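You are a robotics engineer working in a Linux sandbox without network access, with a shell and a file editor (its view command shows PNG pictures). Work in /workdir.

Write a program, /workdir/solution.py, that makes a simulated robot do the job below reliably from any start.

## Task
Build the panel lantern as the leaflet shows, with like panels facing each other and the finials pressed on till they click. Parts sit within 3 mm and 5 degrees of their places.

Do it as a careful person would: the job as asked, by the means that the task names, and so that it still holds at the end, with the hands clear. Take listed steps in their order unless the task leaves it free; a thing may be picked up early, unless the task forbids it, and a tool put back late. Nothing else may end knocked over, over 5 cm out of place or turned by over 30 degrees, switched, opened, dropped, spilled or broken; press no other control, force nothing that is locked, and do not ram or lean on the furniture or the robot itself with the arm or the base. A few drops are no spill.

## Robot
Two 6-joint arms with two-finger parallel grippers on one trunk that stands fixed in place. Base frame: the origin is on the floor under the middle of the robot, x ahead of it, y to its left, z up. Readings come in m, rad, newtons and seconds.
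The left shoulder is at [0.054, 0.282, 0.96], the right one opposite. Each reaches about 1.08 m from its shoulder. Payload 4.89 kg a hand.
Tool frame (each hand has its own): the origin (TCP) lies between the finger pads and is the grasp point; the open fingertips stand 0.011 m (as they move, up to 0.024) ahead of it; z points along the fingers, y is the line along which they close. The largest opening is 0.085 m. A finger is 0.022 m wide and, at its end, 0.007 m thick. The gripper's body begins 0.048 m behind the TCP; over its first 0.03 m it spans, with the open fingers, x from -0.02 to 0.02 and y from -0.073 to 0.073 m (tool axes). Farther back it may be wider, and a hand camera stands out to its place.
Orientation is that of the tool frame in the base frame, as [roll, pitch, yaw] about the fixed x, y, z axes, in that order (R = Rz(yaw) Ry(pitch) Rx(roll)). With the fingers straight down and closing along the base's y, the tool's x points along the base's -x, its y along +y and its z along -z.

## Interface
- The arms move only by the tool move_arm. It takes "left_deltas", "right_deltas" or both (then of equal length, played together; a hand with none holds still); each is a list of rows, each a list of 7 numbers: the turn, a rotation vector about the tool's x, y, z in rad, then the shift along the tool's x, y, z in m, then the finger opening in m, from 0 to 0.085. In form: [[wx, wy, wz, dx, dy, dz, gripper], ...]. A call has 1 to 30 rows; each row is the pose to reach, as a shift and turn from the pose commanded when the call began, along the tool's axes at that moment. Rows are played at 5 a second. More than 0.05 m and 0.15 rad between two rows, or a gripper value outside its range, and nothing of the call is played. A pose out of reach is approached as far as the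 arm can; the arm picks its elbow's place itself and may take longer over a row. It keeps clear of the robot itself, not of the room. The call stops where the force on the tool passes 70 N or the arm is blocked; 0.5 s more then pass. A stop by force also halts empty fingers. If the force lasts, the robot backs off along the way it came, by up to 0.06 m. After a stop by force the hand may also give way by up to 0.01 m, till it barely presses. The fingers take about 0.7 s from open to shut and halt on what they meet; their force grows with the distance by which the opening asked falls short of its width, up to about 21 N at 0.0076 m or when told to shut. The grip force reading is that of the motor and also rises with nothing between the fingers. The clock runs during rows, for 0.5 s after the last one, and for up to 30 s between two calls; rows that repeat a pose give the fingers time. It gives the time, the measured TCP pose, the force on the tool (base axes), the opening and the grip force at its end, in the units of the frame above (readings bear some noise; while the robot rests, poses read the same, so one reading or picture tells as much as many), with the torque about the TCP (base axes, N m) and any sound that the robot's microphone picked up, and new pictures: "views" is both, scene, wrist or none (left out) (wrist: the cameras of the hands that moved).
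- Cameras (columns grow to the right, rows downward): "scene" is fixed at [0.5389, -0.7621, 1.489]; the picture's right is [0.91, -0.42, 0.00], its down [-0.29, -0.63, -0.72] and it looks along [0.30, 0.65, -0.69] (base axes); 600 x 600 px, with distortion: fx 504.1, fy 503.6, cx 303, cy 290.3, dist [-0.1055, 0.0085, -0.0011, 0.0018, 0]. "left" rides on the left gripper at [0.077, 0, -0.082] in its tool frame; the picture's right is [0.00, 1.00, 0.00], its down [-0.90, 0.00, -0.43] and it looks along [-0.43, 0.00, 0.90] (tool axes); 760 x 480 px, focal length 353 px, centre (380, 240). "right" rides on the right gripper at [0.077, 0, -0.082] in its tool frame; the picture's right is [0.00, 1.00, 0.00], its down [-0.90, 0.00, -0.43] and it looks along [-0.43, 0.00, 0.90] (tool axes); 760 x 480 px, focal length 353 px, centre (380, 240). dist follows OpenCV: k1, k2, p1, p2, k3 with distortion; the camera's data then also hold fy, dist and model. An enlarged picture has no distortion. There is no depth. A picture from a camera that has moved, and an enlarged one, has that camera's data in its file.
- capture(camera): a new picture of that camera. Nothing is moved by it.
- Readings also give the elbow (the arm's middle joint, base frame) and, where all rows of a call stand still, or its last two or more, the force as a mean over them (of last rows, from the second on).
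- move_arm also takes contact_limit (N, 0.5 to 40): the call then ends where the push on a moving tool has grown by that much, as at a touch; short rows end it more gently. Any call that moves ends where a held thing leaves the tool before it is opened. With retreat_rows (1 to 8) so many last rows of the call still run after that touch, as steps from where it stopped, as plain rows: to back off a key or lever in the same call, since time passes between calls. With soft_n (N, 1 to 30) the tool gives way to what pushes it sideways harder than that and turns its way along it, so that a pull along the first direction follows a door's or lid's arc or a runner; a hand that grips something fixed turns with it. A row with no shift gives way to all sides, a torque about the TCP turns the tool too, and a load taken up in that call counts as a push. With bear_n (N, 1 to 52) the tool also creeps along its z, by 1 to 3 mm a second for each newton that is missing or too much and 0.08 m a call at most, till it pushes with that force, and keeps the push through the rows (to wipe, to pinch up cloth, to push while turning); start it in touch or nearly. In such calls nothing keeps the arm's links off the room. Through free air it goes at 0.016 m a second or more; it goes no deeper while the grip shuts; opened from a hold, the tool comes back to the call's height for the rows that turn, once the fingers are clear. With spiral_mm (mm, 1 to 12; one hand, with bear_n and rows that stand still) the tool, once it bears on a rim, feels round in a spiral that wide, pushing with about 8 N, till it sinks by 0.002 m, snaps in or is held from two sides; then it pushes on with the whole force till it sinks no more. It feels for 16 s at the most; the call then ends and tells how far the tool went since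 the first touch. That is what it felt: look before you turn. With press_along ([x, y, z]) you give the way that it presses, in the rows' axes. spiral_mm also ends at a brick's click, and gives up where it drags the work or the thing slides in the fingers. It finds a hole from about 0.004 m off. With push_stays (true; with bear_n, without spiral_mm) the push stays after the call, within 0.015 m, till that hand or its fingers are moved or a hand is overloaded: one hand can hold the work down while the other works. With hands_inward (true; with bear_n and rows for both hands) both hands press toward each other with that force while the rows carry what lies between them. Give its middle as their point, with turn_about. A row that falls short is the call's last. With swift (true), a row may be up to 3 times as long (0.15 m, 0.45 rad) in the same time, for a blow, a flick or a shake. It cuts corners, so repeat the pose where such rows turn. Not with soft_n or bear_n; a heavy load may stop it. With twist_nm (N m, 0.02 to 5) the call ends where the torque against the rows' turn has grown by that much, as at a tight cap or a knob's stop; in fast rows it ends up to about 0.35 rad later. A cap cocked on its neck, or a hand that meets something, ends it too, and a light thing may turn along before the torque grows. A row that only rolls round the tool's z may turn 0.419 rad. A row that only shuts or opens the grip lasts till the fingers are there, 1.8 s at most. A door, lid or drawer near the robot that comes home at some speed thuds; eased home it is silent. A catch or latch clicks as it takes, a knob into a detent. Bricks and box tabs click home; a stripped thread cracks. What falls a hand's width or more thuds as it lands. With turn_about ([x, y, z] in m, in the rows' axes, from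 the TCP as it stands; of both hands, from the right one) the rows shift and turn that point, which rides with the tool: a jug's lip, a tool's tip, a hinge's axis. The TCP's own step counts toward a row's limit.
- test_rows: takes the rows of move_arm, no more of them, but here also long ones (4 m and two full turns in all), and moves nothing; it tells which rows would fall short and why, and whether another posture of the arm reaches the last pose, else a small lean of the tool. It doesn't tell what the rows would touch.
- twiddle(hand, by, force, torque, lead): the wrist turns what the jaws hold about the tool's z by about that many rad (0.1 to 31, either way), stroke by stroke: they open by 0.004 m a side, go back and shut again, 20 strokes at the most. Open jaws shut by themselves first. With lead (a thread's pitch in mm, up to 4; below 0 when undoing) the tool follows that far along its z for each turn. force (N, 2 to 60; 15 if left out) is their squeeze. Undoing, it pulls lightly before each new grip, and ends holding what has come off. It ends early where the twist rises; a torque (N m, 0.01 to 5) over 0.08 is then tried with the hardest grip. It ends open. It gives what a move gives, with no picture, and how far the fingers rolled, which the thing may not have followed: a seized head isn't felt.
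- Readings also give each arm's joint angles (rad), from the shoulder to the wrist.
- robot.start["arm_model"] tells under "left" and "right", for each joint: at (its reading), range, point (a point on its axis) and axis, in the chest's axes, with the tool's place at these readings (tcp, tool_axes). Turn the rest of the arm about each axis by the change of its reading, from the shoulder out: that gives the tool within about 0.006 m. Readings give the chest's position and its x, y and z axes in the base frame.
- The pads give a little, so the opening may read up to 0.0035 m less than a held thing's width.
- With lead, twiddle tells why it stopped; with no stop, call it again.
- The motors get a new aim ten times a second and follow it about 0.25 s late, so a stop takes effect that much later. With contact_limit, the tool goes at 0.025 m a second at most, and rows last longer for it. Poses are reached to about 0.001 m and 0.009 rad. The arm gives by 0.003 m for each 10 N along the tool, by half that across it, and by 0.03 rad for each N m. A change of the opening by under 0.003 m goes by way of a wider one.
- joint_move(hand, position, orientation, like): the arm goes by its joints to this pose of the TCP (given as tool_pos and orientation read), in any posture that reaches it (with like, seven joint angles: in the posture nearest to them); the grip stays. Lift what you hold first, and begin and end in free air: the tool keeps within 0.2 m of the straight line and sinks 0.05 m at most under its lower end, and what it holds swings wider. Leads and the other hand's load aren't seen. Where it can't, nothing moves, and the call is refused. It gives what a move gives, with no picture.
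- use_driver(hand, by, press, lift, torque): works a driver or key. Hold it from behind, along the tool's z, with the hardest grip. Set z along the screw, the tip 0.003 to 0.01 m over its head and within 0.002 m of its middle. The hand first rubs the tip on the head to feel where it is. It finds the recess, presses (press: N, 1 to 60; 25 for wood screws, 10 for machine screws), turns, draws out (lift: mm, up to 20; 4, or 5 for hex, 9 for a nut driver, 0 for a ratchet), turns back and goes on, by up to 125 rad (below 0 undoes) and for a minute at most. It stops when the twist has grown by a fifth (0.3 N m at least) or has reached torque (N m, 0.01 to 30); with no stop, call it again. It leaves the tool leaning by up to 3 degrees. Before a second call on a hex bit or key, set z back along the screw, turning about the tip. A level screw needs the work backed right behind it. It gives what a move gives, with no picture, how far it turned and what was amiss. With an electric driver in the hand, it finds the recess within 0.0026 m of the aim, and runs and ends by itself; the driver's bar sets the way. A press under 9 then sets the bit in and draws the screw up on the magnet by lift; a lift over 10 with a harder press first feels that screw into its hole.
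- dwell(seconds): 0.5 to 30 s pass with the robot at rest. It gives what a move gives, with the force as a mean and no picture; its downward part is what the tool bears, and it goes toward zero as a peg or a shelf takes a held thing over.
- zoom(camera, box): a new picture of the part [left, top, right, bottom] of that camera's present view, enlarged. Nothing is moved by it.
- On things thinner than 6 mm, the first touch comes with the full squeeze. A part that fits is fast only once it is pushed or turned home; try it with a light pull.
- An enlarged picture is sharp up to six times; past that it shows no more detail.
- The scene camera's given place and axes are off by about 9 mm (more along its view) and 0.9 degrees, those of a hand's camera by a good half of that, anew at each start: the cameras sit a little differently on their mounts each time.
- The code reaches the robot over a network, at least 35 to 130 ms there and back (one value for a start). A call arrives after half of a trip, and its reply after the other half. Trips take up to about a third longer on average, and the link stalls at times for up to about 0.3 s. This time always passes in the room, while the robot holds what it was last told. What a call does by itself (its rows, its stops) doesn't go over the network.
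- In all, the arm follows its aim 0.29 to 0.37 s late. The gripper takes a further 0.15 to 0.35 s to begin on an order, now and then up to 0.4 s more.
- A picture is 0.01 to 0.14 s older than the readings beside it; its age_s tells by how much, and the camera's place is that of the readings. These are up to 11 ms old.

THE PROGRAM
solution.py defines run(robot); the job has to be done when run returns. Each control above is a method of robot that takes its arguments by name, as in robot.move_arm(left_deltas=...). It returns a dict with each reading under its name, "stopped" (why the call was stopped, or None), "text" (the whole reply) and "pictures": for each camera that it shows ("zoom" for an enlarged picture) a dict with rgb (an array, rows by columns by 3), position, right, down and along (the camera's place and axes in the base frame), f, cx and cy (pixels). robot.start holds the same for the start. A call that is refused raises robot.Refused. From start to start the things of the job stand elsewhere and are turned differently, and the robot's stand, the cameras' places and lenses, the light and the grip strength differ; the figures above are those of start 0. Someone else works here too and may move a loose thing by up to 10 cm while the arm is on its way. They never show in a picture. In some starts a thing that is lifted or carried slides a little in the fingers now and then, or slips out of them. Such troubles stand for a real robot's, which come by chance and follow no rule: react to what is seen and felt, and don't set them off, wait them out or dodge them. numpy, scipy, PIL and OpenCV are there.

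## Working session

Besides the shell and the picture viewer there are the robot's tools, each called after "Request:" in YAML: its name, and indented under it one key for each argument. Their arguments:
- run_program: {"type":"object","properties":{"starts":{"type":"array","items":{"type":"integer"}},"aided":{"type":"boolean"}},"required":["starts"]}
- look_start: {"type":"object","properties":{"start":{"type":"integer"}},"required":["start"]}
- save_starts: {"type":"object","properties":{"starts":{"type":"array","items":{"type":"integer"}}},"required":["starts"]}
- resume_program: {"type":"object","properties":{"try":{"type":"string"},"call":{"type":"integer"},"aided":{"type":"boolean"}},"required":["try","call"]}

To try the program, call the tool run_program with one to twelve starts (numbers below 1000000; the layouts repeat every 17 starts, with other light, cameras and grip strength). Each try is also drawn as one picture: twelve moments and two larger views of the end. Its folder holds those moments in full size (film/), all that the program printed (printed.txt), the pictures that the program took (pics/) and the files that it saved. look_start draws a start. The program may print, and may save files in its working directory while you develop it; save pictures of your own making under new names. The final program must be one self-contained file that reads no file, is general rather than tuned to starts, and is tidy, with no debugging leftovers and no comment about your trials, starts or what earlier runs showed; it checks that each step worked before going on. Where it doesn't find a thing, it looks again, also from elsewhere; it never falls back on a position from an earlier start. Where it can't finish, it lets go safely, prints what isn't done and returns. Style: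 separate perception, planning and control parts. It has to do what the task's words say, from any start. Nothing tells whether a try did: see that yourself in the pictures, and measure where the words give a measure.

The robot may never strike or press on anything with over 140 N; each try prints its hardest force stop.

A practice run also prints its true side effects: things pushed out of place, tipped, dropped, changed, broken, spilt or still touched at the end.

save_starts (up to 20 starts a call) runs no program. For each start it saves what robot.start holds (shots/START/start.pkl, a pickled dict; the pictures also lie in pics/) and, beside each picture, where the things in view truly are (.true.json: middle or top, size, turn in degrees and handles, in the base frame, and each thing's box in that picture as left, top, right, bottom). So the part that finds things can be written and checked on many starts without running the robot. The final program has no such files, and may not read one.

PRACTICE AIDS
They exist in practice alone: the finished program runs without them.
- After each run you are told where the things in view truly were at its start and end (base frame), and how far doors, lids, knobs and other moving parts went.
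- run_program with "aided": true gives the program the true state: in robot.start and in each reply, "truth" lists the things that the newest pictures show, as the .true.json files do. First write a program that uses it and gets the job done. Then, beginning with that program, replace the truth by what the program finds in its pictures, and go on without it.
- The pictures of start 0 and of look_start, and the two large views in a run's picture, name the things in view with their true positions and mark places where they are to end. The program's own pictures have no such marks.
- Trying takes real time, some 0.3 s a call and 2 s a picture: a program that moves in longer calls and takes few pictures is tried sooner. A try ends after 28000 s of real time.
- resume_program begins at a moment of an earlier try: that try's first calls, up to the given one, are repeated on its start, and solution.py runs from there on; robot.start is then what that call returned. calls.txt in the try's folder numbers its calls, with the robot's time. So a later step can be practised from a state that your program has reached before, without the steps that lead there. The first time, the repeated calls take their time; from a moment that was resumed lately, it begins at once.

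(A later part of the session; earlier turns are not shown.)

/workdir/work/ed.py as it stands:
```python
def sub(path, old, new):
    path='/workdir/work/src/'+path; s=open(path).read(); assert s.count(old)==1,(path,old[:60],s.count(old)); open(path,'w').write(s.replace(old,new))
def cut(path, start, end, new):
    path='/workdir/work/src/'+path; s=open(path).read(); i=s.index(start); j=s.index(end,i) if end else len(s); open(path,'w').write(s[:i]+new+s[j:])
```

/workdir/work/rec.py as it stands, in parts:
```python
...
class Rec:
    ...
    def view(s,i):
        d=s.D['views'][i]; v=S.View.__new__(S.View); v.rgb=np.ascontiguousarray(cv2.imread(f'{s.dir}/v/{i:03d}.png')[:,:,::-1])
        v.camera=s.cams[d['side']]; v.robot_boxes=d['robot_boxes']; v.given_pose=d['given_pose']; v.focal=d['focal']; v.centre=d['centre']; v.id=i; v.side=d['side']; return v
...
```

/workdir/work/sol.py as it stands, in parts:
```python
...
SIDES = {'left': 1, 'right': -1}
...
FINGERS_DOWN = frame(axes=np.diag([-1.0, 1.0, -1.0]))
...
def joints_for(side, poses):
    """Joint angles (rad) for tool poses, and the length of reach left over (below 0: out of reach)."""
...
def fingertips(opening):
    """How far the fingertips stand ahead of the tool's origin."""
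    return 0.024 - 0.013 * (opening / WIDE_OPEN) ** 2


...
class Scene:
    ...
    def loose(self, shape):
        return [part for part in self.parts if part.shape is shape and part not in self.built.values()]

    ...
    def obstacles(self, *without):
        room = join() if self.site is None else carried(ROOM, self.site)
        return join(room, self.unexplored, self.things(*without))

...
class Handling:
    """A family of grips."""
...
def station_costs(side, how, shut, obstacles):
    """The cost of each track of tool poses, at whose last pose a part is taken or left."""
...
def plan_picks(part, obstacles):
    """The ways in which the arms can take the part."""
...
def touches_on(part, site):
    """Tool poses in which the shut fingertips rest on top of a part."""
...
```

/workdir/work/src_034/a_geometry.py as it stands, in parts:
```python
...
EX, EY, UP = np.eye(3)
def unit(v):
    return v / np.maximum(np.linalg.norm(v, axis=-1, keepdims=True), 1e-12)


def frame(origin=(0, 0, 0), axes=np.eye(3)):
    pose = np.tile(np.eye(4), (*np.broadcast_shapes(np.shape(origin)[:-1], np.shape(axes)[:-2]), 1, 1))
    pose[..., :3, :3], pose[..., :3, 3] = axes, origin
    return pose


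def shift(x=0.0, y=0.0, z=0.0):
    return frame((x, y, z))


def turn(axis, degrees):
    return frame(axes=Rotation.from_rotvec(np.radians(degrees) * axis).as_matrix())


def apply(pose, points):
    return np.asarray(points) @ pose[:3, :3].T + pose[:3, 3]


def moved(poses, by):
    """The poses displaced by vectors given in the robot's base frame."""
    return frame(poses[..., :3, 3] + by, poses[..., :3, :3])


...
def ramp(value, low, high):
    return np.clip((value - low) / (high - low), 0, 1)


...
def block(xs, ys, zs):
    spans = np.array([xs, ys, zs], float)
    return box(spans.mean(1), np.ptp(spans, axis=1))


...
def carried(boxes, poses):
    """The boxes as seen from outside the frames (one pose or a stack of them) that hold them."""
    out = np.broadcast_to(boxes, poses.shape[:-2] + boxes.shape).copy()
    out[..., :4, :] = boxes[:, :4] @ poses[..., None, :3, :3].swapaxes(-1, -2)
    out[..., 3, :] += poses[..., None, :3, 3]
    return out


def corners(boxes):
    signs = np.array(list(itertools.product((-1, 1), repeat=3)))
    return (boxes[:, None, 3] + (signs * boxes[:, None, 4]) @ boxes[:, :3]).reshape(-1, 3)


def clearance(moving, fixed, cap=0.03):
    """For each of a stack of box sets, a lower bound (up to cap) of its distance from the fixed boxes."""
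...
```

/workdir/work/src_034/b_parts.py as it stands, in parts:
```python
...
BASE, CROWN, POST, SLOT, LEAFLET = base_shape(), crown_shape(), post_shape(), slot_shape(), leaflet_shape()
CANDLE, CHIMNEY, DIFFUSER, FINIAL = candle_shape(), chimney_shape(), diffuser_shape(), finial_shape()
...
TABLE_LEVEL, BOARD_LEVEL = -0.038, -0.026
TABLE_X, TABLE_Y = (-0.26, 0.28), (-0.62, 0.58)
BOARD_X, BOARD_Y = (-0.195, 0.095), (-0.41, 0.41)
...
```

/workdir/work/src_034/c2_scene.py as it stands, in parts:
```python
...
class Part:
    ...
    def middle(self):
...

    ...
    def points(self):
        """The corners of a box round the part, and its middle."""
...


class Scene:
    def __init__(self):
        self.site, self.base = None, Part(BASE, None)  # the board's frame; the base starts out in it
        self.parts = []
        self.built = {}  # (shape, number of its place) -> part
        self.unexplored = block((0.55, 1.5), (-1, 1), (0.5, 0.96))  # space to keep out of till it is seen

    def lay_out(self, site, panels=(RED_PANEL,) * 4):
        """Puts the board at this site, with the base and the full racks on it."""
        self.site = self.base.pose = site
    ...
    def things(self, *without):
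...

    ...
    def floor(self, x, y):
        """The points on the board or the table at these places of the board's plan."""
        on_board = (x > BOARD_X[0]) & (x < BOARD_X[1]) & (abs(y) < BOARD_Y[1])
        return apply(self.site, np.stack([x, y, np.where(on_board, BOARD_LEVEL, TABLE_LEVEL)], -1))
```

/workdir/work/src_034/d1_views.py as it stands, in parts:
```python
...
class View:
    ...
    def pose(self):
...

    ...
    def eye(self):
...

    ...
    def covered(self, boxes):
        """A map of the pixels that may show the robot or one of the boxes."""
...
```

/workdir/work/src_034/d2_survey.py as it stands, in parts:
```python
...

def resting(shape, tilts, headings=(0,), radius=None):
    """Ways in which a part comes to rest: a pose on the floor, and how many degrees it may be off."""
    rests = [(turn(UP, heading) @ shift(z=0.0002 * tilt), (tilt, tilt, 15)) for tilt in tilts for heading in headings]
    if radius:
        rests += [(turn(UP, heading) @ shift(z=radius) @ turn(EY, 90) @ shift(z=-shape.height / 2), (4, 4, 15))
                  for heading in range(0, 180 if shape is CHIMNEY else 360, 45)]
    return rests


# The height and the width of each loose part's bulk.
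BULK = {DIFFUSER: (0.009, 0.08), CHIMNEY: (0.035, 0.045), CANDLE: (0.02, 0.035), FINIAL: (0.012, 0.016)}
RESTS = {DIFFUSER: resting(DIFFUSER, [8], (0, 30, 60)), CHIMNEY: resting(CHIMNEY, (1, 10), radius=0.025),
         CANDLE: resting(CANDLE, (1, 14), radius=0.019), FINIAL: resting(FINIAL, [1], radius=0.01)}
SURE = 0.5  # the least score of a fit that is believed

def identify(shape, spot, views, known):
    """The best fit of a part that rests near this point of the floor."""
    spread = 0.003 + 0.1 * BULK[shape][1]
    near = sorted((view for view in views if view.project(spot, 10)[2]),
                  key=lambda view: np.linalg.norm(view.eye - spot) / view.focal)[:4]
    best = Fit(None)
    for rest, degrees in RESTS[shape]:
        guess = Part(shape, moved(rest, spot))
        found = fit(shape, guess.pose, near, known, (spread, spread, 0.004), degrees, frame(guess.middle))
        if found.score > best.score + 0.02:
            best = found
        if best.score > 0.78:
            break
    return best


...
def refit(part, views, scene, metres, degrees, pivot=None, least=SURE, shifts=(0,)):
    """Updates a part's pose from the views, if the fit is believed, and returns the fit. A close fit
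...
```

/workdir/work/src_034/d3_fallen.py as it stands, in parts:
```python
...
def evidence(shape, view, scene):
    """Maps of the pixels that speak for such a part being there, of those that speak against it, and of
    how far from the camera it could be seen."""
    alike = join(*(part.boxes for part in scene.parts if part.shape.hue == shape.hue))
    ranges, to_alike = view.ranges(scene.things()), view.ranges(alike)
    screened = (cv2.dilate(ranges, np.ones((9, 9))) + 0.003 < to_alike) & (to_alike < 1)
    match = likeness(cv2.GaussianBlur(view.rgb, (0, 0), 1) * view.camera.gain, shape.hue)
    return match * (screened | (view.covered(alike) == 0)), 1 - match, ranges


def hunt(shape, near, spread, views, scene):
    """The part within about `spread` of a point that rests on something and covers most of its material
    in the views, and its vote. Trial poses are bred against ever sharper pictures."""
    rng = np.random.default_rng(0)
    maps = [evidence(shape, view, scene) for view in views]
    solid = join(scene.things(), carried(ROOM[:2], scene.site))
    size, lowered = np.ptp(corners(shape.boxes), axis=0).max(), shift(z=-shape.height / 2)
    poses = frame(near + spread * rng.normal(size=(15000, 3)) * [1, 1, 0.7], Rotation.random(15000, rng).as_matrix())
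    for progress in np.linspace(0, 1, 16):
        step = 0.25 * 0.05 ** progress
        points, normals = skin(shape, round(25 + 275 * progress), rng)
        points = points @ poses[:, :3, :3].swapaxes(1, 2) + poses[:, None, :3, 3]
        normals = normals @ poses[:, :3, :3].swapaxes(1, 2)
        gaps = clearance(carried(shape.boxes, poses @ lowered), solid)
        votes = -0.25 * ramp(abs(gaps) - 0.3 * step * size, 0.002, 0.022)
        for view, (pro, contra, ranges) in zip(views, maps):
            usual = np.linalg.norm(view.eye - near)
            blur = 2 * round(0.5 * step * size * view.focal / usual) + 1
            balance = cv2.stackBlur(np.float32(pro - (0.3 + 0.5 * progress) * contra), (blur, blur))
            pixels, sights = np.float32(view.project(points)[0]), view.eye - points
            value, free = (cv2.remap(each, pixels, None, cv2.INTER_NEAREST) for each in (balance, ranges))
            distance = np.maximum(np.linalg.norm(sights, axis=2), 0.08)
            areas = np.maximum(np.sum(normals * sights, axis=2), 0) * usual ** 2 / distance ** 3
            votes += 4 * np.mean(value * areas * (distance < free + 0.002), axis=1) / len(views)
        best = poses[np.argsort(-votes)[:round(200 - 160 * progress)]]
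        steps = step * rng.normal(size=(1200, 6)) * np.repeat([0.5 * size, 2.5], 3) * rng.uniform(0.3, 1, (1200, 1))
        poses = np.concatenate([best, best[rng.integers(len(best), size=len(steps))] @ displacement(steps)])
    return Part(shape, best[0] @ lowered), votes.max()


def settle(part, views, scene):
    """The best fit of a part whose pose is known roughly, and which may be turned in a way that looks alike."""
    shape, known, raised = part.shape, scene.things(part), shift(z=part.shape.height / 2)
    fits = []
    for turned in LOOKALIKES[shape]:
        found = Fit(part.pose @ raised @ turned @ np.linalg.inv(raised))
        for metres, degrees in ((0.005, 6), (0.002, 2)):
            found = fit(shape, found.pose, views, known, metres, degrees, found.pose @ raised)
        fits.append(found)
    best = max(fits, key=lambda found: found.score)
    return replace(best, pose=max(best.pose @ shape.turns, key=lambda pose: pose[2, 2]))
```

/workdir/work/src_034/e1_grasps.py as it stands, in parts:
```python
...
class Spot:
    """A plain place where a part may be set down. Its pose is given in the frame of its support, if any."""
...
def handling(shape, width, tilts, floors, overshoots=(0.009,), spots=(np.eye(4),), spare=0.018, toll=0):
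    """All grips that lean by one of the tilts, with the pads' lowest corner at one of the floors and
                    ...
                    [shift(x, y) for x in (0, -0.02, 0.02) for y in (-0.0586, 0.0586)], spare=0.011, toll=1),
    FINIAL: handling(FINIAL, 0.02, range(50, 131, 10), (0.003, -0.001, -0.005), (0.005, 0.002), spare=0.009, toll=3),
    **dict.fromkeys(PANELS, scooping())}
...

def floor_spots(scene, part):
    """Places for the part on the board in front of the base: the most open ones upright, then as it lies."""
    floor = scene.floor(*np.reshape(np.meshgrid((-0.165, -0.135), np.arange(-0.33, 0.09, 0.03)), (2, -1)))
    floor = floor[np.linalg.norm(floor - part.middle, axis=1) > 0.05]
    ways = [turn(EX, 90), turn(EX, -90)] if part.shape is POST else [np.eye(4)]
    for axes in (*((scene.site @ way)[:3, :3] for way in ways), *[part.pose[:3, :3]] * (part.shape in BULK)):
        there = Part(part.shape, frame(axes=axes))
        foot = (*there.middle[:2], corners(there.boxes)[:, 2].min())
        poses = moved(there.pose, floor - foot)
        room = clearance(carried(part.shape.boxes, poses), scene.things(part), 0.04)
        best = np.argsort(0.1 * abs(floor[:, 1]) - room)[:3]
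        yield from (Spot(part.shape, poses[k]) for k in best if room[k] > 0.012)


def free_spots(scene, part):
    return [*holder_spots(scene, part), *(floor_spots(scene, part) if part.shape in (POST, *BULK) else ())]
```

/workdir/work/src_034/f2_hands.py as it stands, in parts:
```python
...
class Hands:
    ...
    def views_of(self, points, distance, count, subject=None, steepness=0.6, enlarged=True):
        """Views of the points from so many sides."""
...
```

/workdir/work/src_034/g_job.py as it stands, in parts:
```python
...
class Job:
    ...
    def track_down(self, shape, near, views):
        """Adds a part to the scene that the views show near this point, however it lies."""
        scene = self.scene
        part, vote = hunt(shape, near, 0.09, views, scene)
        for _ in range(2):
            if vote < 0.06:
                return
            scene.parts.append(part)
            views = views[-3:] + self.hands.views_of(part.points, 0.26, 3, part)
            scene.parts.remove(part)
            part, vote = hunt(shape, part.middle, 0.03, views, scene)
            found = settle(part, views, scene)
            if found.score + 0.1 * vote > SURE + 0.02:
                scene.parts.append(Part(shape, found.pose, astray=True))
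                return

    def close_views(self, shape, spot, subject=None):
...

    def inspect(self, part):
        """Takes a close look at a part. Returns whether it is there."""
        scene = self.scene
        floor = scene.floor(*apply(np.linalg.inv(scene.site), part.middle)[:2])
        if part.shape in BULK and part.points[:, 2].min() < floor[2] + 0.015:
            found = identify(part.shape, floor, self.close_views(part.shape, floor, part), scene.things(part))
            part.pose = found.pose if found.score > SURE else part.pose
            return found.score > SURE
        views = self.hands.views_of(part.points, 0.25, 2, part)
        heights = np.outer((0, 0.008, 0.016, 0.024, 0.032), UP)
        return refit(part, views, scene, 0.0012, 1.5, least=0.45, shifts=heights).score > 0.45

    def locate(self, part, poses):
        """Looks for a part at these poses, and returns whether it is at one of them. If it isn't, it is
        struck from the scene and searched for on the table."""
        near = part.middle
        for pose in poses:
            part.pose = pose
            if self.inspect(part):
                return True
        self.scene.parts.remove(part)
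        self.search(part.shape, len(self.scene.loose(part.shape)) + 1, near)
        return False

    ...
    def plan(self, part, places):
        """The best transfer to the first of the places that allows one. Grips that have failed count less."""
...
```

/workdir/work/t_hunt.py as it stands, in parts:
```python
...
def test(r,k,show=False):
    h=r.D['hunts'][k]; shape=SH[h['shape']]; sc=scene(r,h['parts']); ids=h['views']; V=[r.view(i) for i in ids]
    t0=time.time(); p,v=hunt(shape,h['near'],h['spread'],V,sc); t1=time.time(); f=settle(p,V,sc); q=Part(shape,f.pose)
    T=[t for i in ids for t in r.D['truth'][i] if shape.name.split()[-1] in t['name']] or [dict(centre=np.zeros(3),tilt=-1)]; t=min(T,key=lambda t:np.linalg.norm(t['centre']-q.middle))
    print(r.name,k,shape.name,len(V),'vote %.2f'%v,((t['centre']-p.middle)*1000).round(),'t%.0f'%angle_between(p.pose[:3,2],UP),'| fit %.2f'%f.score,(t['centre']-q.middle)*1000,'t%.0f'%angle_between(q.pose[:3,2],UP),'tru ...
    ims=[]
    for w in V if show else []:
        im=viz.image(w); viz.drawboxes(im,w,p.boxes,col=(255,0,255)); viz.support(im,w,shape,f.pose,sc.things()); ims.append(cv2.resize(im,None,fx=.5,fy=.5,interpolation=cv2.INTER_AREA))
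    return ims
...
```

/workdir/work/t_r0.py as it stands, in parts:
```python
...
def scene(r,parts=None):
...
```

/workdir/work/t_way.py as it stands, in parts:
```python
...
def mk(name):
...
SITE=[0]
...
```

```bash
cd /workdir/work; cat src/f1_arm.py; cat src/c1_robot.py
```

```text
# ======================================================================================
# Control: one arm
# ======================================================================================

class Mishap(Exception):
    """Something did not go as planned."""


class Arm:
    """An arm with its gripper and camera. Poses are given in the frame that both arms share."""

    def __init__(self, robot, side):
        self.robot, self.side, self.camera = robot, side, Camera()
        self.opening = WIDE_OPEN
        self.load = self.grip = None  # the part in the fingers, and the tool's pose in the part's frame
        self.grasped_at = None  # the tool's pose when it took the load
        self.clicked = False  # whether a catch was heard to take, and not to give way since
        self.note(robot.start)
        self.commanded = self.reading  # rows count from this pose, which no reading tells exactly
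        self.plain_picture = robot.start['pictures'][side]

    def call(self, control, **arguments):
        try:
            return control(**arguments)
        except self.robot.Refused as refusal:
            raise Mishap(f'the robot refused: {refusal}') from refusal

    def note(self, reply):
        position, angles, force, self.width = (
            reply[f'{self.side}_{name}'] for name in ('tool_pos', 'orientation', 'wrist_force', 'gripper_width'))
        self.reading = frame(position, Rotation.from_euler('xyz', angles).as_matrix())
        self.force = np.linalg.norm(force)
        for sound in re.findall(r'snap|click|pop', ' '.join(re.findall(r'heard.*', reply['text']))):
            self.clicked = sound != 'pop'

    @property
    def pose(self):
        return self.camera.offset @ self.reading

    @property
    def aim(self):
        return self.camera.offset @ self.commanded

    @property
    def eye(self):
        return (self.pose @ CAMERA_MOUNT)[:3, 3]

    @property
    def hand(self):
        return whole_hand(np.clip(self.width, 0, WIDE_OPEN))

    @property
    def load_boxes(self):
        return carried(self.load.shape.boxes, np.linalg.inv(self.grip)) if self.load else join()

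    def bulk(self, *poses):
        """The arm's boxes where it is, and at these poses."""
        return join(*arm_boxes(self.side, np.array([self.pose, *poses]), self.hand))

    def play(self, poses, **options):
        """Runs through the poses, a row each. Returns whether the robot went all the way."""
        path = np.linalg.solve(self.camera.offset, np.array([self.aim, *poses, poses[-1]]))
        length, stopped = distance_between(path[:-1], path[1:]).sum(), None
        while len(path) > 1 and not stopped:
            steps = difference(path[0], path[1:31])
            count = 1 + np.cumprod(np.linalg.norm(np.diff(steps[:, 3:], axis=0), axis=1) < 0.148).sum()
            rows = np.c_[steps[:, 3:], steps[:, :3], np.full(len(steps), self.opening)][:count]
            reply = self.call(self.robot.move_arm, **{f'{self.side}_deltas': rows.tolist()}, views='none', **options)
            self.note(reply)
            self.commanded, stopped = path[count], reply['stopped']
            if stopped:
                way = np.array([pose for a, b in zip(path, path[1:count + 1]) for pose in (a, *between(a, b, 0.0002))])
                self.commanded = way[np.argmin(distance_between(way, self.reading))]
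            path = path[count:]
        self.follow_reading(length, 'measured one' in (stopped or '') or 'bear_n' in options)
        self.follow_load()
        return not stopped

    def follow_reading(self, length, anew):
        """After a free move the reading scatters about the commanded pose, and so tells a little of it.
        A turn that is too large for scatter shows that the commanded pose has drifted."""
        miss = difference(self.commanded, self.reading)
        if anew or (self.force < 2 and distance_between(self.commanded, self.reading) > 0.011):
            self.commanded = self.reading
        elif self.force < 2 and length > 0.002:
            hint = np.clip(miss, -0.003, 0.003) * np.repeat([0.4, 0.25 * (length > 0.1)], 3)
            drift = (miss - np.clip(miss, -0.0045, 0.0045)) * np.repeat([0, 1], 3)
            self.commanded = self.commanded @ displacement(hint + drift)

    def follow_load(self):
        part = self.load
        if part:
            part.pose = self.pose @ np.linalg.inv(self.grip)
            if self.width < 0.5 * HANDLING[part.shape].width:
                self.load = None
                raise Mishap(f'the {part.shape.name} slipped out of the fingers')

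    def move(self, goal, step=0.02, **options):
        return self.play(between(self.aim, goal, step), **options)

    def swing_through(self, route):
        """Returns whether the arm got there. One that is held up goes back the way it came."""
        stops = [self.aim, *route]
        poses = [self.aim, *(pose for a, b in zip(stops, stops[1:]) for pose in (*swing_rows(self.side, a, b), b))]
        if self.play(poses[1:-1]) and distance_between(self.pose, route[-1]) < 0.02:
            return True
        way_back = poses[max(np.argmin(distance_between(np.array(poses), self.pose)) - 1, 0)::-1]
        self.play(between(self.aim, way_back[0], 0.02) + way_back[1:])
        return False

    def set_fingers(self, opening):
        if opening != self.opening:
            self.opening = opening
            self.play([self.aim])

    def grasp(self, part, grip, planned, spare):
        """Shuts the fingers. They centre the part; in their own plane the hand's miss stays in the grip."""
        self.set_fingers(0.0)
        width = HANDLING[part.shape].width
        if not max(width - 0.005, 0.5 * width) < self.width < width + spare:
            raise Mishap(f'the fingers closed to {1000 * self.width:.0f} mm on the {part.shape.name}')
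        self.load, self.grasped_at, self.clicked = part, self.pose, False
        self.grip = grip @ displacement(difference(planned, self.pose) * [1, 0, 1, 0, 1, 0])

    def let_go(self, how):
        """Opens the fingers and draws the hand back."""
        self.load = None
        self.set_fingers(how.opening)
        self.move(withdrawn(self.aim, rise=how.rise), 0.008)

    def lower(self, force, *legs):
        """Takes the load along the legs, each a pose and the length of the steps to it, until it meets
        so much force. Returns its height over the last pose."""
        poses = [self.aim]
        for pose, step in legs:
            poses += between(poses[-1], pose @ self.grip, step)
        self.play(poses[1:], contact_limit=force)
        return (self.load.pose - legs[-1][0])[2, 3]

    def rise(self, track):
        """Raises the load along its track, to the first pose of that."""
        above = [pose for pose in track[:0:-1] if pose[2, 3] > self.load.pose[2, 3] + 0.002]
        stops = [self.aim, *(pose @ self.grip for pose in (*above, track[0]))]
        self.play([pose for a, b in zip(stops, stops[1:]) for pose in between(a, b, 0.006)])

    def look(self, points, robot_boxes):
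        """A view that is enlarged round the points; all that the camera sees if there are none."""
        plain = self.plain_picture
        size = np.array(plain['rgb'].shape[1::-1])
        low, share = np.zeros(2), 1.0
        if points is not None:
            local = apply(np.linalg.inv(self.pose @ CAMERA_MOUNT @ self.camera.error), points)
            pixels = (plain['cx'], plain['cy']) + plain['f'] * local[:, :2] / np.maximum(local[:, 2:], 0.01)
            pixels = np.clip(pixels, 0, size)
            share = np.clip(((np.ptp(pixels, axis=0) + 50) / size).max(), 0.2, 1)
            low = np.clip((pixels.min(0) + pixels.max(0) - share * size) / 2, 0, (1 - share) * size)
        reply = self.call(self.robot.zoom, camera=self.side, box=[round(v) for v in (*low, *(low + share * size))])
        return View(reply['pictures']['zoom'], self.camera, robot_boxes)


# ======================================================================================
# The robot's build: kinematics and bulk of an arm (the right one mirrors the left one)
# ======================================================================================

SIDES = {'left': 1, 'right': -1}
SHOULDER_POINT = np.array([0.06, 0.42, 0.96])
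UPPER_ARM, FOREARM, WRIST_OFFSET, WRIST_LINK, HAND_LENGTH = 0.425, 0.392, 0.134, 0.1, 0.242
JOINT_LOW = np.array([-2.9, -1.6, -0.1, -1.08, 0.14, -2.9])
JOINT_HIGH = np.array([2.9, 1.9, 2.6, 4.7, 2.9, 2.9])
WIDE_OPEN, FINGER_WIDTH = 0.085, 0.022
SLIDE = 0.018  # room that is left under a load, which may slide down in the fingers
FINGERS_DOWN = frame(axes=np.diag([-1.0, 1.0, -1.0]))
CAMERA_MOUNT = frame((0.077, 0, -0.082), np.array([[0, 1, 0], [-0.9025, 0, -0.4307], [-0.4307, 0, 0.9025]]).T)


def arm_plane(heading):
    out = np.stack([np.cos(heading), np.sin(heading), 0 * heading], -1)
    return out, np.cross(UP, out)


def joints_for(side, poses):
    """Joint angles (rad) for tool poses, and the length of reach left over (below 0: out of reach)."""
    mirror = np.array([1, SIDES[side], 1])
    x, z, tcp = (poses[..., :3, k] * mirror for k in (0, 2, 3))
    wrist = tcp - HAND_LENGTH * z - SHOULDER_POINT
    distance = np.maximum(np.hypot(wrist[..., 0], wrist[..., 1]), WRIST_OFFSET)
    heading = np.arctan2(wrist[..., 1], wrist[..., 0]) + np.arcsin(WRIST_OFFSET / distance)
    out, across = arm_plane(heading)
    link = unit(np.cross(z, across))
    joint = wrist - WRIST_LINK * link
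    ahead, height = np.sum(joint * out, -1), joint[..., 2]
    stretch = np.hypot(ahead, height)
    elbow = np.arccos(np.clip((stretch ** 2 - UPPER_ARM ** 2 - FOREARM ** 2) / (2 * UPPER_ARM * FOREARM), -1, 1))
    lift = np.arctan2(ahead, height) - np.arctan2(FOREARM * np.sin(elbow), UPPER_ARM + FOREARM * np.cos(elbow))
    joints = np.stack([-heading, lift, elbow, lift + elbow - np.arctan2(-link[..., 2], np.sum(link * out, -1)),
                       np.arccos(np.clip(-np.sum(z * across, -1), -1, 1)),
                       np.arctan2(np.sum(np.cross(link, x) * z, -1), -np.sum(link * x, -1))], -1)
    within = np.minimum(joints - JOINT_LOW, JOINT_HIGH - joints).min(-1)
    return joints, np.minimum(UPPER_ARM + FOREARM - stretch, 0.3 * within)


def posture(side, joints):
    """The tool poses for a stack of joint angles, and boxes round the links of the arm."""
    q = joints.T[..., None]
    mirror = np.array([1, SIDES[side], 1])
    out, across = arm_plane(-joints[:, 0])
    elbow = SHOULDER_POINT + UPPER_ARM * (np.sin(q[1]) * out + np.cos(q[1]) * UP)
    joint = elbow + FOREARM * (np.sin(q[1] + q[2]) * out + np.cos(q[1] + q[2]) * UP)
    link = np.cos(q[1] + q[2] - q[3]) * out - np.sin(q[1] + q[2] - q[3]) * UP
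    bend = joint - WRIST_OFFSET * across
    wrist = bend + WRIST_LINK * link
    z = -across * np.cos(q[4]) - np.cross(link, across) * np.sin(q[4])
    x = np.cross(z, link) * np.sin(q[5]) - link * np.cos(q[5])
    poses = np.tile(np.eye(4), (len(joints), 1, 1))
    poses[:, :3] = np.stack([x * mirror, np.cross(z * mirror, x * mirror), z * mirror,
                             (wrist + HAND_LENGTH * z) * mirror], -1)
    inward = WRIST_OFFSET * across
    links = np.stack([beams(SHOULDER_POINT - inward, elbow - inward, across, 0.13, 0.13),
                      beams(elbow + 0.055 * across, elbow - inward - 0.07 * across, link, 0.14, 0.14),
                      beams(elbow, joint, across, 0.1, 0.1),
                      beams(joint + 0.06 * across, bend, link, 0.085, 0.085),
                      beams(bend - 0.06 * link, wrist, across, 0.08, 0.08),
                      beams(wrist - 0.06 * z, wrist + 0.07 * z, link, 0.08, 0.08)], 1)
    links[:, :, :4] *= mirror
    return poses, links


def fingertips(opening):
    """How far the fingertips stand ahead of the tool's origin."""
    return 0.024 - 0.013 * (opening / WIDE_OPEN) ** 2


def finger_boxes(opening):
    """The outer halves of the fingers, in the tool's frame."""
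    tip, face, across = fingertips(opening), opening / 2, (-FINGER_WIDTH / 2, FINGER_WIDTH / 2)
    return join(*(block(across, (s * face, s * (face + thickness)), (tip - back, tip - front))
                  for s in (-1, 1) for thickness, front, back in ((0.007, 0, 0.037), (0.013, 0.007, 0.045))))


def hand_boxes(opening):
    """The rest of the gripper, and its camera."""
    tip, face = fingertips(opening), opening / 2
    boxes = [drum(0.039, -0.18, -0.085), block((-0.02, 0.02), (-0.04, 0.04), (-0.09, -0.051)),
             block((0.068, 0.102), (-0.02, 0.02), (-0.112, -0.078)),
             block((0.03, 0.08), (-0.01, 0.01), (-0.118, -0.094)),
             block((-0.058, -0.03), (-0.02, 0.02), (-0.118, -0.08))]
    for s in (-1, 1):
        root, knuckle = np.array([0, s * (face + 0.012), tip - 0.042]), np.array([0, s * (0.056 + 0.2 * face), -0.068])
        boxes += [beams(root, knuckle, EX, 0.028, 0.02)[None],
                  beams(root, np.array([0, s * 0.014, -0.07]), EX, 0.038, 0.012)[None],
                  block((-0.014, 0.014), (s * 0.03, knuckle[1] + s * 0.008), (-0.09, -0.06))]
    return join(*boxes)


def whole_hand(opening):
    return join(hand_boxes(opening), finger_boxes(opening))


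def arm_boxes(side, poses, hand, load=join()):
    """The arm's bulk at a stack of tool poses; the boxes of hand and load are in the tool's frame."""
    return np.concatenate([posture(side, joints_for(side, poses)[0])[1], carried(join(hand, load), poses),
                           carried(load, moved(poses, -SLIDE * UP))], 1)
```

```bash
cd /workdir/work; python3 - <<'E'
from ed import *
sub('d3_fallen.py',"""        votes = -0.25 * ramp(abs(gaps) - 0.3 * step * size, 0.002, 0.022)
""","""        votes = -0.25 * ramp(abs(gaps) - 0.3 * step * size, 0.002, 0.022) - (gaps > 0.029)
        votes -= ramp(np.linalg.norm(poses[:, :3, 3] - near, axis=1), 0.06 + 2 * spread, 0.12 + 3 * spread)
""")
sub('d3_fallen.py',"np.maximum(np.linalg.norm(sights, axis=2), 0.08)\n            areas = np.maximum(np.sum(normals * sights, axis=2), 0) * usual ** 2 / distance ** 3",
"np.linalg.norm(sights, axis=2)\n            areas = np.maximum(np.sum(normals * unit(sights), axis=2), 0) * np.minimum(usual / distance, 1.3) ** 2")
sub('c2_scene.py','''        """The points on the board or the table at these places of the board's plan."""
        on_board = (x > BOARD_X[0]) & (x < BOARD_X[1]) & (abs(y) < BOARD_Y[1])
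        return apply(self.site, np.stack([x, y, np.where(on_board, BOARD_LEVEL, TABLE_LEVEL)], -1))
''','''        """The points on the base, the board or the table at these places of the board's plan."""
        on_base = np.maximum(abs(x), abs(y)) < 0.075
        on_board = (x > BOARD_X[0]) & (x < BOARD_X[1]) & (abs(y) < BOARD_Y[1])
        return apply(self.site, np.stack([x, y, np.select([on_base, on_board], [0, BOARD_LEVEL], TABLE_LEVEL)], -1))

    def floor_under(self, part):
        return self.floor(*apply(np.linalg.inv(self.site), part.middle)[:2])
''')
sub('d3_fallen.py',"""    best = max(fits, key=lambda found: found.score)
""","""    if shape in BULK:
        fits.append(identify(shape, scene.floor_under(part), views, known))
    best = max(fits, key=lambda found: found.score)
""")
E
python3 build.py; python3 t_hunt.py 034_start313 0 1+ 2 3 5 7; cp m.png m0.png;  python3 t_hunt.py 034_start315 0+ 3+ 5+ 8 10
```

```text
034_start313 0 candle 2 vote 0.55 [ 7. -9. -3.] t57 | fit 0.79 [ 0.2 -0.9 -0.6] t0 true 0 8.9s 0.9s
034_start313 1 candle 5 vote 0.41 [12. -2.  3.] t103 | fit 0.80 [ 0.2 -0.9 -0.5] t0 true 0 14.3s 2.1s
034_start313 2 candle 6 vote 0.43 [11.  1.  3.] t104 | fit 0.80 [ 0.2 -0.8 -0.5] t0 true 0 15.5s 2.6s
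034_start313 3 candle 2 vote 0.43 [11.  1.  4.] t112 | fit 0.71 [0.2 0.3 2.2] t0 true 0 5.3s 1.1s
034_start313 5 candle 2 vote 0.07 [-6.  9. -5.] t29 | fit 0.76 [-2.8  1.5  1.1] t2 true 0 7.9s 0.9s
034_start313 7 candle 2 vote 0.22 [-315.  319.  -78.] t108 | fit 0.45 [-315.3  310.6   41. ] t94 true 0 6.1s 1.1s
034_start315 0 candle 2 vote 0.46 [137. 105.  44.] t74 | fit 0.22 [131.6 107.    9.6] t91 true 131 5.6s 1.8s
034_start315 3 candle 2 vote 0.28 [128. 115.  10.] t135 | fit 0.21 [121.4 108.6  11.4] t90 true 131 4.8s 1.7s
034_start315 5 candle 2 vote 0.18 [ -5.   2. -15.] t76 | fit 0.38 [-1.3  3.3 -7.5] t89 true 131 7.7s 2.0s
034_start315 8 candle 2 vote 0.39 [-438.  158. -123.] t97 | fit 0.45 [-438.2  179.2   -2. ] t5 true 131 6.3s 1.5s
034_start315 10 candle 2 vote 0.03 [-156. -297.    5.] t165 | fit 0.16 [-153.3 -304.7   -8.2] t107 true 131 5.6s 1.1s
```

View /workdir/work/m.png

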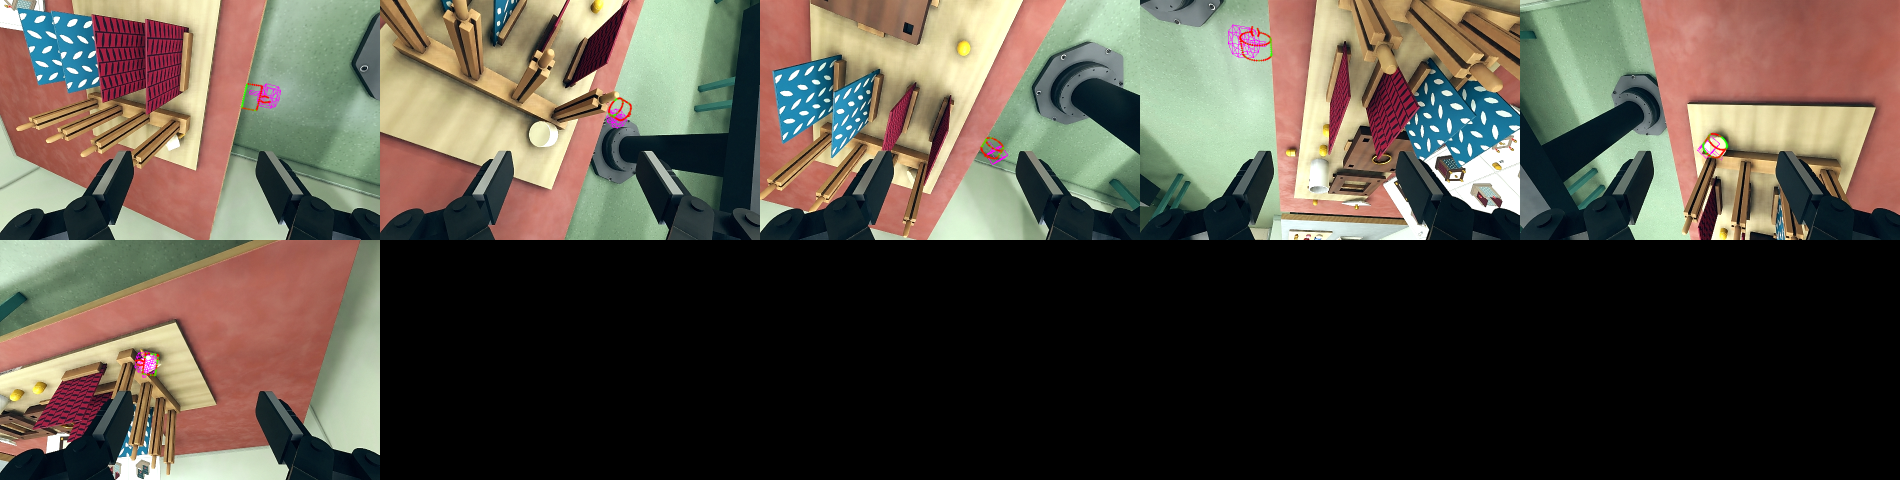

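```bash
cd /workdir/work; python3 - <<'E'
from ed import *
sub('d3_fallen.py',"""    return match * (screened | (view.covered(alike) == 0)), 1 - match, ranges
""","""    table = carried(block(TABLE_X, (-0.7, 0.7), (TABLE_LEVEL, BOARD_LEVEL)), scene.site)
    return match * view.covered(table) * (screened | (view.covered(alike) == 0)), 1 - match, ranges
""")
cut('d2_survey.py','def resting(','# The height and the width','''def resting(shape, plays, headings=(0,), toppled=()):
    """Ways in which a part comes to rest, upright or toppled by so many degrees: its pose on the floor,
    and how many degrees that may be off."""
    rests = [(turn(UP, heading) @ shift(z=0.0002 * play), (play, play, 15)) for play in plays for heading in headings]
    for tilt, heading in itertools.product(toppled, range(0, 180 if shape is CHIMNEY else 360, 45)):
        rests.append((set_on(shape, turn(UP, heading) @ turn(EY, tilt), np.zeros(3)), (4, 4, 15)))
    return rests


''')
sub('d2_survey.py',"""resting(CHIMNEY, (1, 10), radius=0.025),
         CANDLE: resting(CANDLE, (1, 14), radius=0.019), FINIAL: resting(FINIAL, [1], radius=0.01)}""","""resting(CHIMNEY, (1, 10), toppled=[90]),
         CANDLE: resting(CANDLE, (1, 14), toppled=(90, 132)), FINIAL: resting(FINIAL, [1], toppled=[90])}""")
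sub('c2_scene.py','''class Scene:
''','''def set_on(shape, turned, floor):
    """The poses in which a part that is turned like this rests with its middle over points of the floor."""
    part = Part(shape, frame(axes=turned[:3, :3]))
    return moved(part.pose, floor - (*part.middle[:2], corners(part.boxes)[:, 2].min()))


class Scene:
''')
cut('e1_grasps.py','def floor_spots(','def free_spots','''def floor_spots(scene, part):
    """The most open places for the part on the board in front of the base: upright, or else with its top
    toward the robot, or else as it lies."""
    shape = part.shape
    floor = scene.floor(*np.reshape(np.meshgrid((-0.165, -0.135), np.arange(-0.33, 0.09, 0.03)), (2, -1)))
    floor = floor[np.linalg.norm(floor - part.middle, axis=1) > 0.05]
    ways = [turn(EX, 90), turn(EX, -90)] if shape is POST else [np.eye(4)]
    if shape in (CANDLE, FINIAL) and part.pose[2, 2] < 0.5:
        ways += [turn(UP, heading) @ turn(EY, -90) for heading in (0, -50, 50)]
    for turned in (*(scene.site @ ways), *[part.pose] * (shape in BULK)):
        poses = set_on(shape, turned, floor)
        room = clearance(carried(shape.boxes, poses), scene.things(part), 0.04)
        best = np.argsort(0.1 * abs(floor[:, 1]) - room)[:3]
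        yield from (Spot(shape, poses[k]) for k in best if room[k] > 0.012)


''')
sub('e1_grasps.py',"""    FINIAL: handling(FINIAL, 0.02, range(50, 131, 10)""","""    CANDLE: handling(CANDLE, 0.038, range(45, 166, 15), (0.003, -0.003), (0.006, 0.002), spare=0.012, toll=3),
    FINIAL: handling(FINIAL, 0.02, range(50, 131, 10)""")
cut('g_job.py','    def inspect(','    def locate','''    def inspect(self, part):
        """Takes a close look at a part. Returns whether it is there."""
        scene, floor = self.scene, self.scene.floor_under(part)
        if part.shape in BULK and part.points[:, 2].min() < floor[2] + 0.015:
            views = self.close_views(part.shape, floor, part)
            found = settle(part, views, scene) if part.astray else identify(part.shape, floor, views, scene.things(part))
            part.pose = found.pose if found.score > SURE else part.pose
            return found.score > SURE
        views = self.hands.views_of(part.points, 0.25, 2, part)
        heights = np.outer((0, 0.008, 0.016, 0.024, 0.032), UP)
        return refit(part, views, scene, 0.0012, 1.5, least=0.45, shifts=heights).score > 0.45

''')
E
python3 build.py; python3 t_hunt.py 034_start315 0+ 3+ 5+ 8 10; cat t_x.py t_way.py
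```

```text
034_start315 0 candle 2 vote 0.10 [ 7. -3. -5.] t156 | fit 0.73 [ 1.9 -0.4  2.3] t129 true 131 6.3s 2.1s
034_start315 3 candle 2 vote 0.01 [-146.  156.  -18.] t123 | fit 0.77 [-144.5  143.6   -2.1] t134 true 131 9.0s 1.0s
034_start315 5 candle 2 vote 0.27 [ 8. -0. -6.] t125 | fit 0.70 [0.3 0.2 1.1] t134 true 131 7.1s 1.8s
034_start315 8 candle 2 vote 0.00 [-347.  255.  -34.] t71 | fit 0.67 [-345.6  263.5   18.9] t128 true 131 6.8s 2.0s
034_start315 10 candle 2 vote 0.03 [-150. -294.    5.] t158 | fit 0.21 [-140.  -278.8   20.3] t126 true 131 6.4s 1.6s
from t_way import *
import time
def opts(sc,j,p):
    t0=time.time(); n=len(plan_picks(p,sc.obstacles(p))); t=j.plan(p,free_spots(sc,p)) if n else None
    dr=None if t else next(plan_drags(p,sc),None)
    print(p.shape.name,((p.middle-sc.site[:3,3])*1000).round(),n,t and d(t),dr and (dr[0],((dr[1][:3,3]-sc.site[:3,3])*1000).round(),np.round(dr[1][:3,2],1).tolist(),dr[2]*1000),'%.0fs'%(time.time()-t0))
if __name__=='__main__':
    r,sc,j=mk('033_start308'); SITE[0]=sc.site[:3,3]
    for p in sc.loose(FINIAL): opts(sc,j,p); print(next(plan_drags(p,sc),[0,0,0])[2]*1000)
    r,sc,j=mk('033_start300'); SITE[0]=sc.site[:3,3]
    p=sc.loose(POST)[0]; p.astray=True; opts(sc,j,p)
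    for dy in (0,0.1,-0.2):
        for q in sc.parts: q.pose=moved(q.pose,(-0.05*(dy==0),dy,0))
        sc.site=moved(sc.site,(-0.05*(dy==0),dy,0)); SITE[0]=sc.site[:3,3]; opts(sc,j,p)
from t_r0 import *
import sys,sol
def mk(name):
    r=Rec(name); sc=scene(r); 
    for p in sc.parts:
        for (sh,k) in BUILD_ORDER:
            if sh is p.shape and (sh,k) not in sc.built and np.linalg.norm(p.middle-Part(sh,sc.base.pose@drawn_seat(sh,k)).middle)<0.005: sc.built[sh,k]=p; break
    j=Job.__new__(Job); j.scene=sc; j.failures=[]; j.drags=0
    return r,sc,j
def d(t): return '%s %s t%.0f c%.1f %s tcp %s z %s lift %.0f'%(t.part.shape.name,t.side,angle_between(t.grip[:3,2],-UP),t.cost,t.style,((t.pick[:3,3]-SITE[0])*1000).round(),np.round(t.pick[:3,2],2).tolist(),t.lift*1000)
SITE=[0]
if __name__=='__main__':
    r,sc,j=mk(sys.argv[1]); SITE[0]=sc.site[:3,3]
    step=next(s for s in BUILD_ORDER if s not in sc.built); seat=Seat(sc,*step)
    for p in sc.loose(step[0]):
        p.astray=True; ob=sc.obstacles(p); picks=plan_picks(p,ob); print(p.shape.name,((p.middle-SITE[0])*1000).round(),'tilt %.0f'%angle_between(p.pose[:3,2],UP),len(picks),'picks')
        for t in plan_transfers(picks,seat,ob)[:8]:
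            hand=whole_hand(t.how.opening); w=withdrawn(t.pick)
            print(d(t),'route on',has_route(t,ob),'route to',plan_route(t.side,HOMES[t.side],w,hand,join(),sc.obstacles()) is not None,'gap %.1f'%(1000*clearance(arm_boxes(t.side,w[None],hand),sc.obstacles())[0]),'slack %.0f'%(1000*joints_for(t.side,w)[1]))
```

```bash
cd /workdir/work; python3 - <<'E'
from ed import *
sub('d2_survey.py',"toppled=(90, 132)), FINIAL: resting(FINIAL, [1], toppled=[90])}\n","toppled=[90]), FINIAL: resting(FINIAL, [1], toppled=[90])}\nRESTS_AFTER_FALL = {**RESTS, CANDLE: resting(CANDLE, (1, 14), toppled=(90, 132))}\n")
sub('d2_survey.py',"def identify(shape, spot, views, known):","def identify(shape, spot, views, known, rests=RESTS):")
sub('d2_survey.py',"in RESTS[shape]:","in rests[shape]:")
sub('d3_fallen.py',"views, known))\n    best","views, known, RESTS_AFTER_FALL))\n    best")
sub('g_job.py',"if found.score + 0.1 * vote > SURE + 0.02:","if vote > 0.04 and found.count > 60 and found.score + 0.1 * vote > SURE + 0.02:")
E
sed -i "s/'| fit %.2f'%f.score/'| fit %.2f\/%d'%(f.score,f.count)/" t_hunt.py
python3 build.py; python3 t_hunt.py 034_start315 0 3 5 8 > o1.txt &
python3 - <<'E'
from t_x import *
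r,sc,j=mk('034_start314'); SITE[0]=sc.site[:3,3]; print(sc.site[:3,3].round(3).tolist(), list((s.name,k) for s,k in sc.built))
for p in sc.parts:
    if p.shape in(POST,LEAFLET): print(p.shape.name,((p.middle-SITE[0])*1000).round(),np.round(p.pose[:3,2],2).tolist(),np.round(p.pose[:3,0],2).tolist())
r,sc,j=mk('033_start300'); SITE[0]=sc.site[:3,3]; print(sc.site[:3,3].round(3).tolist(), list((s.name,k) for s,k in sc.built))
for p in sc.parts:
    if p.shape in(POST,LEAFLET): print(p.shape.name,((p.middle-SITE[0])*1000).round(),np.round(p.pose[:3,2],2).tolist(),np.round(p.pose[:3,0],2).tolist())
E
wait; cat o1.txt; for r in 034_start312 034_start316 033_start301 033_start302 033_start303 033_start305; do grep -h "hunt " ../runs/$r/log.txt | awk '{for(i=1;i<=NF;i++) if($i=="vote") printf "%s:%s ", substr($4,1,4), $(i+1)} END{print ""}' | cut -c1-400; done
```

```text
[0.869, 0.1, 0.777] [('post', 0), ('post', 1), ('post', 2), ('chimney', 0), ('candle', 0)]
post [ 59. -58.  62.] [-0.0, -0.0, 1.0] [1.0, -0.0, 0.0]
post [58. 58. 61.] [-0.0, -0.0, 1.0] [1.0, -0.0, 0.0]
post [-58. -58.  61.] [-0.0, -0.0, 1.0] [1.0, -0.01, 0.0]
leaflet [191. -86. 101.] [-0.0, -0.0, 1.0] [1.0, 0.03, 0.0]
post [154. -28. -29.] [0.26, -0.97, -0.01] [0.03, 0.01, -1.0]
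[0.919, -0.001, 0.776] [('post', 0), ('post', 1), ('post', 2), ('chimney', 0), ('candle', 0)]
post [ 57. -58.  62.] [0.0, 0.0, 1.0] [1.0, -0.01, -0.0]
post [58. 57. 61.] [-0.0, -0.0, 1.0] [1.0, -0.0, 0.0]
post [-58. -58.  62.] [0.0, -0.0, 1.0] [1.0, 0.0, -0.0]
leaflet [188. -23. 101.] [-0.0, 0.0, 1.0] [1.0, 0.02, 0.0]
post [128.   2. -28.] [0.09, -1.0, -0.0] [-1.0, -0.09, -0.01]
034_start315 0 candle 2 vote 0.10 [ 7. -3. -5.] t156 | fit 0.73/118 [ 1.9 -0.4  2.3] t129 true 131 5.9s 1.7s
034_start315 3 candle 2 vote 0.01 [-146.  156.  -18.] t123 | fit 0.77/18 [-144.5  143.6   -2.1] t134 true 131 6.4s 0.9s
034_start315 5 candle 2 vote 0.27 [ 8. -0. -6.] t125 | fit 0.70/155 [0.3 0.2 1.1] t134 true 131 7.2s 2.3s
034_start315 8 candle 2 vote 0.00 [-347.  255.  -34.] t71 | fit 0.67/67 [-345.6  263.5   18.9] t128 true 131 6.5s 1.9s
chim:0.48 chim:0.33 blue:0.41 blue:0.38 
blue:0.46 blue:0.40 
blue:0.49 blue:0.44 blue:0.07 blue:0.63 blue:0.46 blue:0.21 blue:0.30 blue:0.17 blue:0.63 blue:0.31 blue:0.33 blue:0.40 blue:0.24 blue:0.30 blue:0.29 blue:0.34 blue:0.33 blue:0.31 
crow:1.55 crow:0.72 
post:0.00 post:0.07 post:0.00 post:0.00 post:0.00 post:0.13 post:0.11 post:0.00 post:0.00 post:0.00 post:0.00 post:0.00 post:0.07 post:0.23 post:0.05 
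post:0.08 post:0.61 post:0.22 
```

```bash
cd /workdir/work; cat > t_behind.py <<'E'
from t_x import *
import sol
for name in ('034_start314','033_start300'):
    r,sc,j=mk(name); SITE[0]=sc.site[:3,3]
    p=sc.loose(POST)[0]; p.astray=True; ob=sc.obstacles(p)
    for length in (0.06,0.09,0.12,0.16,0.22,0.28):
        print(length,[(h,len(plan_picks(replace(p,pose=moved(p.pose,length*turn(UP,h)[:3,0])),ob))) for h in (90,105,120,240,270) if clearance(carried(p.boxes,frame(np.outer(np.linspace(0,1,9),length*turn(UP,h)[:3,0]))),ob).min()>-0.004])
    for label,T in (('now',sol.DRAG_TURNS),('fine',np.array([turn(UP, heading) @ turn(EY, -tilt) @ FINGERS_DOWN @ turn(UP, roll) @ shift(z=-fingertips(0)) for heading in range(-90, 91, 10) for tilt in (30,40, 50, 60, 70) for roll in (0, 45,90,135,180,-45,-90,-135)]))):
        keep=sol.DRAG_TURNS; sol.DRAG_TURNS=T; t=touches_on(p,sc.site); sol.DRAG_TURNS=keep
        for side in SIDES:
            sl=joints_for(side,t)[1]; c=station_costs(side,Handling(0,0),t[:,None],ob); ok=np.isfinite(c)
            print(name,label,side,len(t),'reach',(sl>0.004).sum(),'free',ok.sum(), 'best', ok.any() and (((t[c.argmin()]@shift(z=0.024))[:3,3]-SITE[0])*1000).round(), np.round(t[c.argmin()][:3,2],2).tolist(), np.round(t[c.argmin()][:3,0],2).tolist(), '%.0f'%(1000*sl[c.argmin()]))
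E
python3 t_behind.py
```

```text
0.06 [(90, 2), (105, 2), (120, 0), (240, 0), (270, 0)]
0.09 [(90, 2), (105, 2), (270, 0)]
0.12 [(90, 5), (105, 2), (270, 0)]
0.16 [(90, 9), (270, 0)]
0.22 [(90, 11), (270, 0)]
0.28 [(90, 10), (270, 0)]
034_start314 now left 1080 reach 161 free 0 best False [0.0, 0.0, -1.0] [-1.0, 0.0, -0.0] -61
034_start314 now right 1080 reach 10 free 0 best False [0.0, 0.0, -1.0] [-1.0, 0.0, -0.0] -165
034_start314 fine left 6840 reach 3238 free 6 best [145.  32. -14.] [0.22, -0.6, -0.77] [0.85, -0.27, 0.46] 18
034_start314 fine right 6840 reach 273 free 4 best [159. -61. -14.] [0.59, 0.49, -0.64] [0.8, -0.25, 0.54] 14
0.06 [(90, 0), (105, 0), (270, 0)]
0.09 [(90, 0), (270, 0)]
0.12 [(90, 0), (270, 0)]
0.16 [(90, 0), (270, 0)]
0.22 [(90, 0), (270, 0)]
0.28 [(90, 0), (270, 0)]
033_start300 now left 960 reach 45 free 0 best False [0.0, 0.0, -1.0] [-1.0, 0.0, -0.0] -115
033_start300 now right 960 reach 16 free 0 best False [0.0, 0.0, -1.0] [-1.0, 0.0, -0.0] -163
033_start300 fine left 6080 reach 1104 free 0 best False [-0.0, -0.5, -0.87] [0.0, 0.87, -0.5] -75
033_start300 fine right 6080 reach 476 free 0 best False [-0.0, -0.5, -0.87] [0.0, 0.87, -0.5] -231
```

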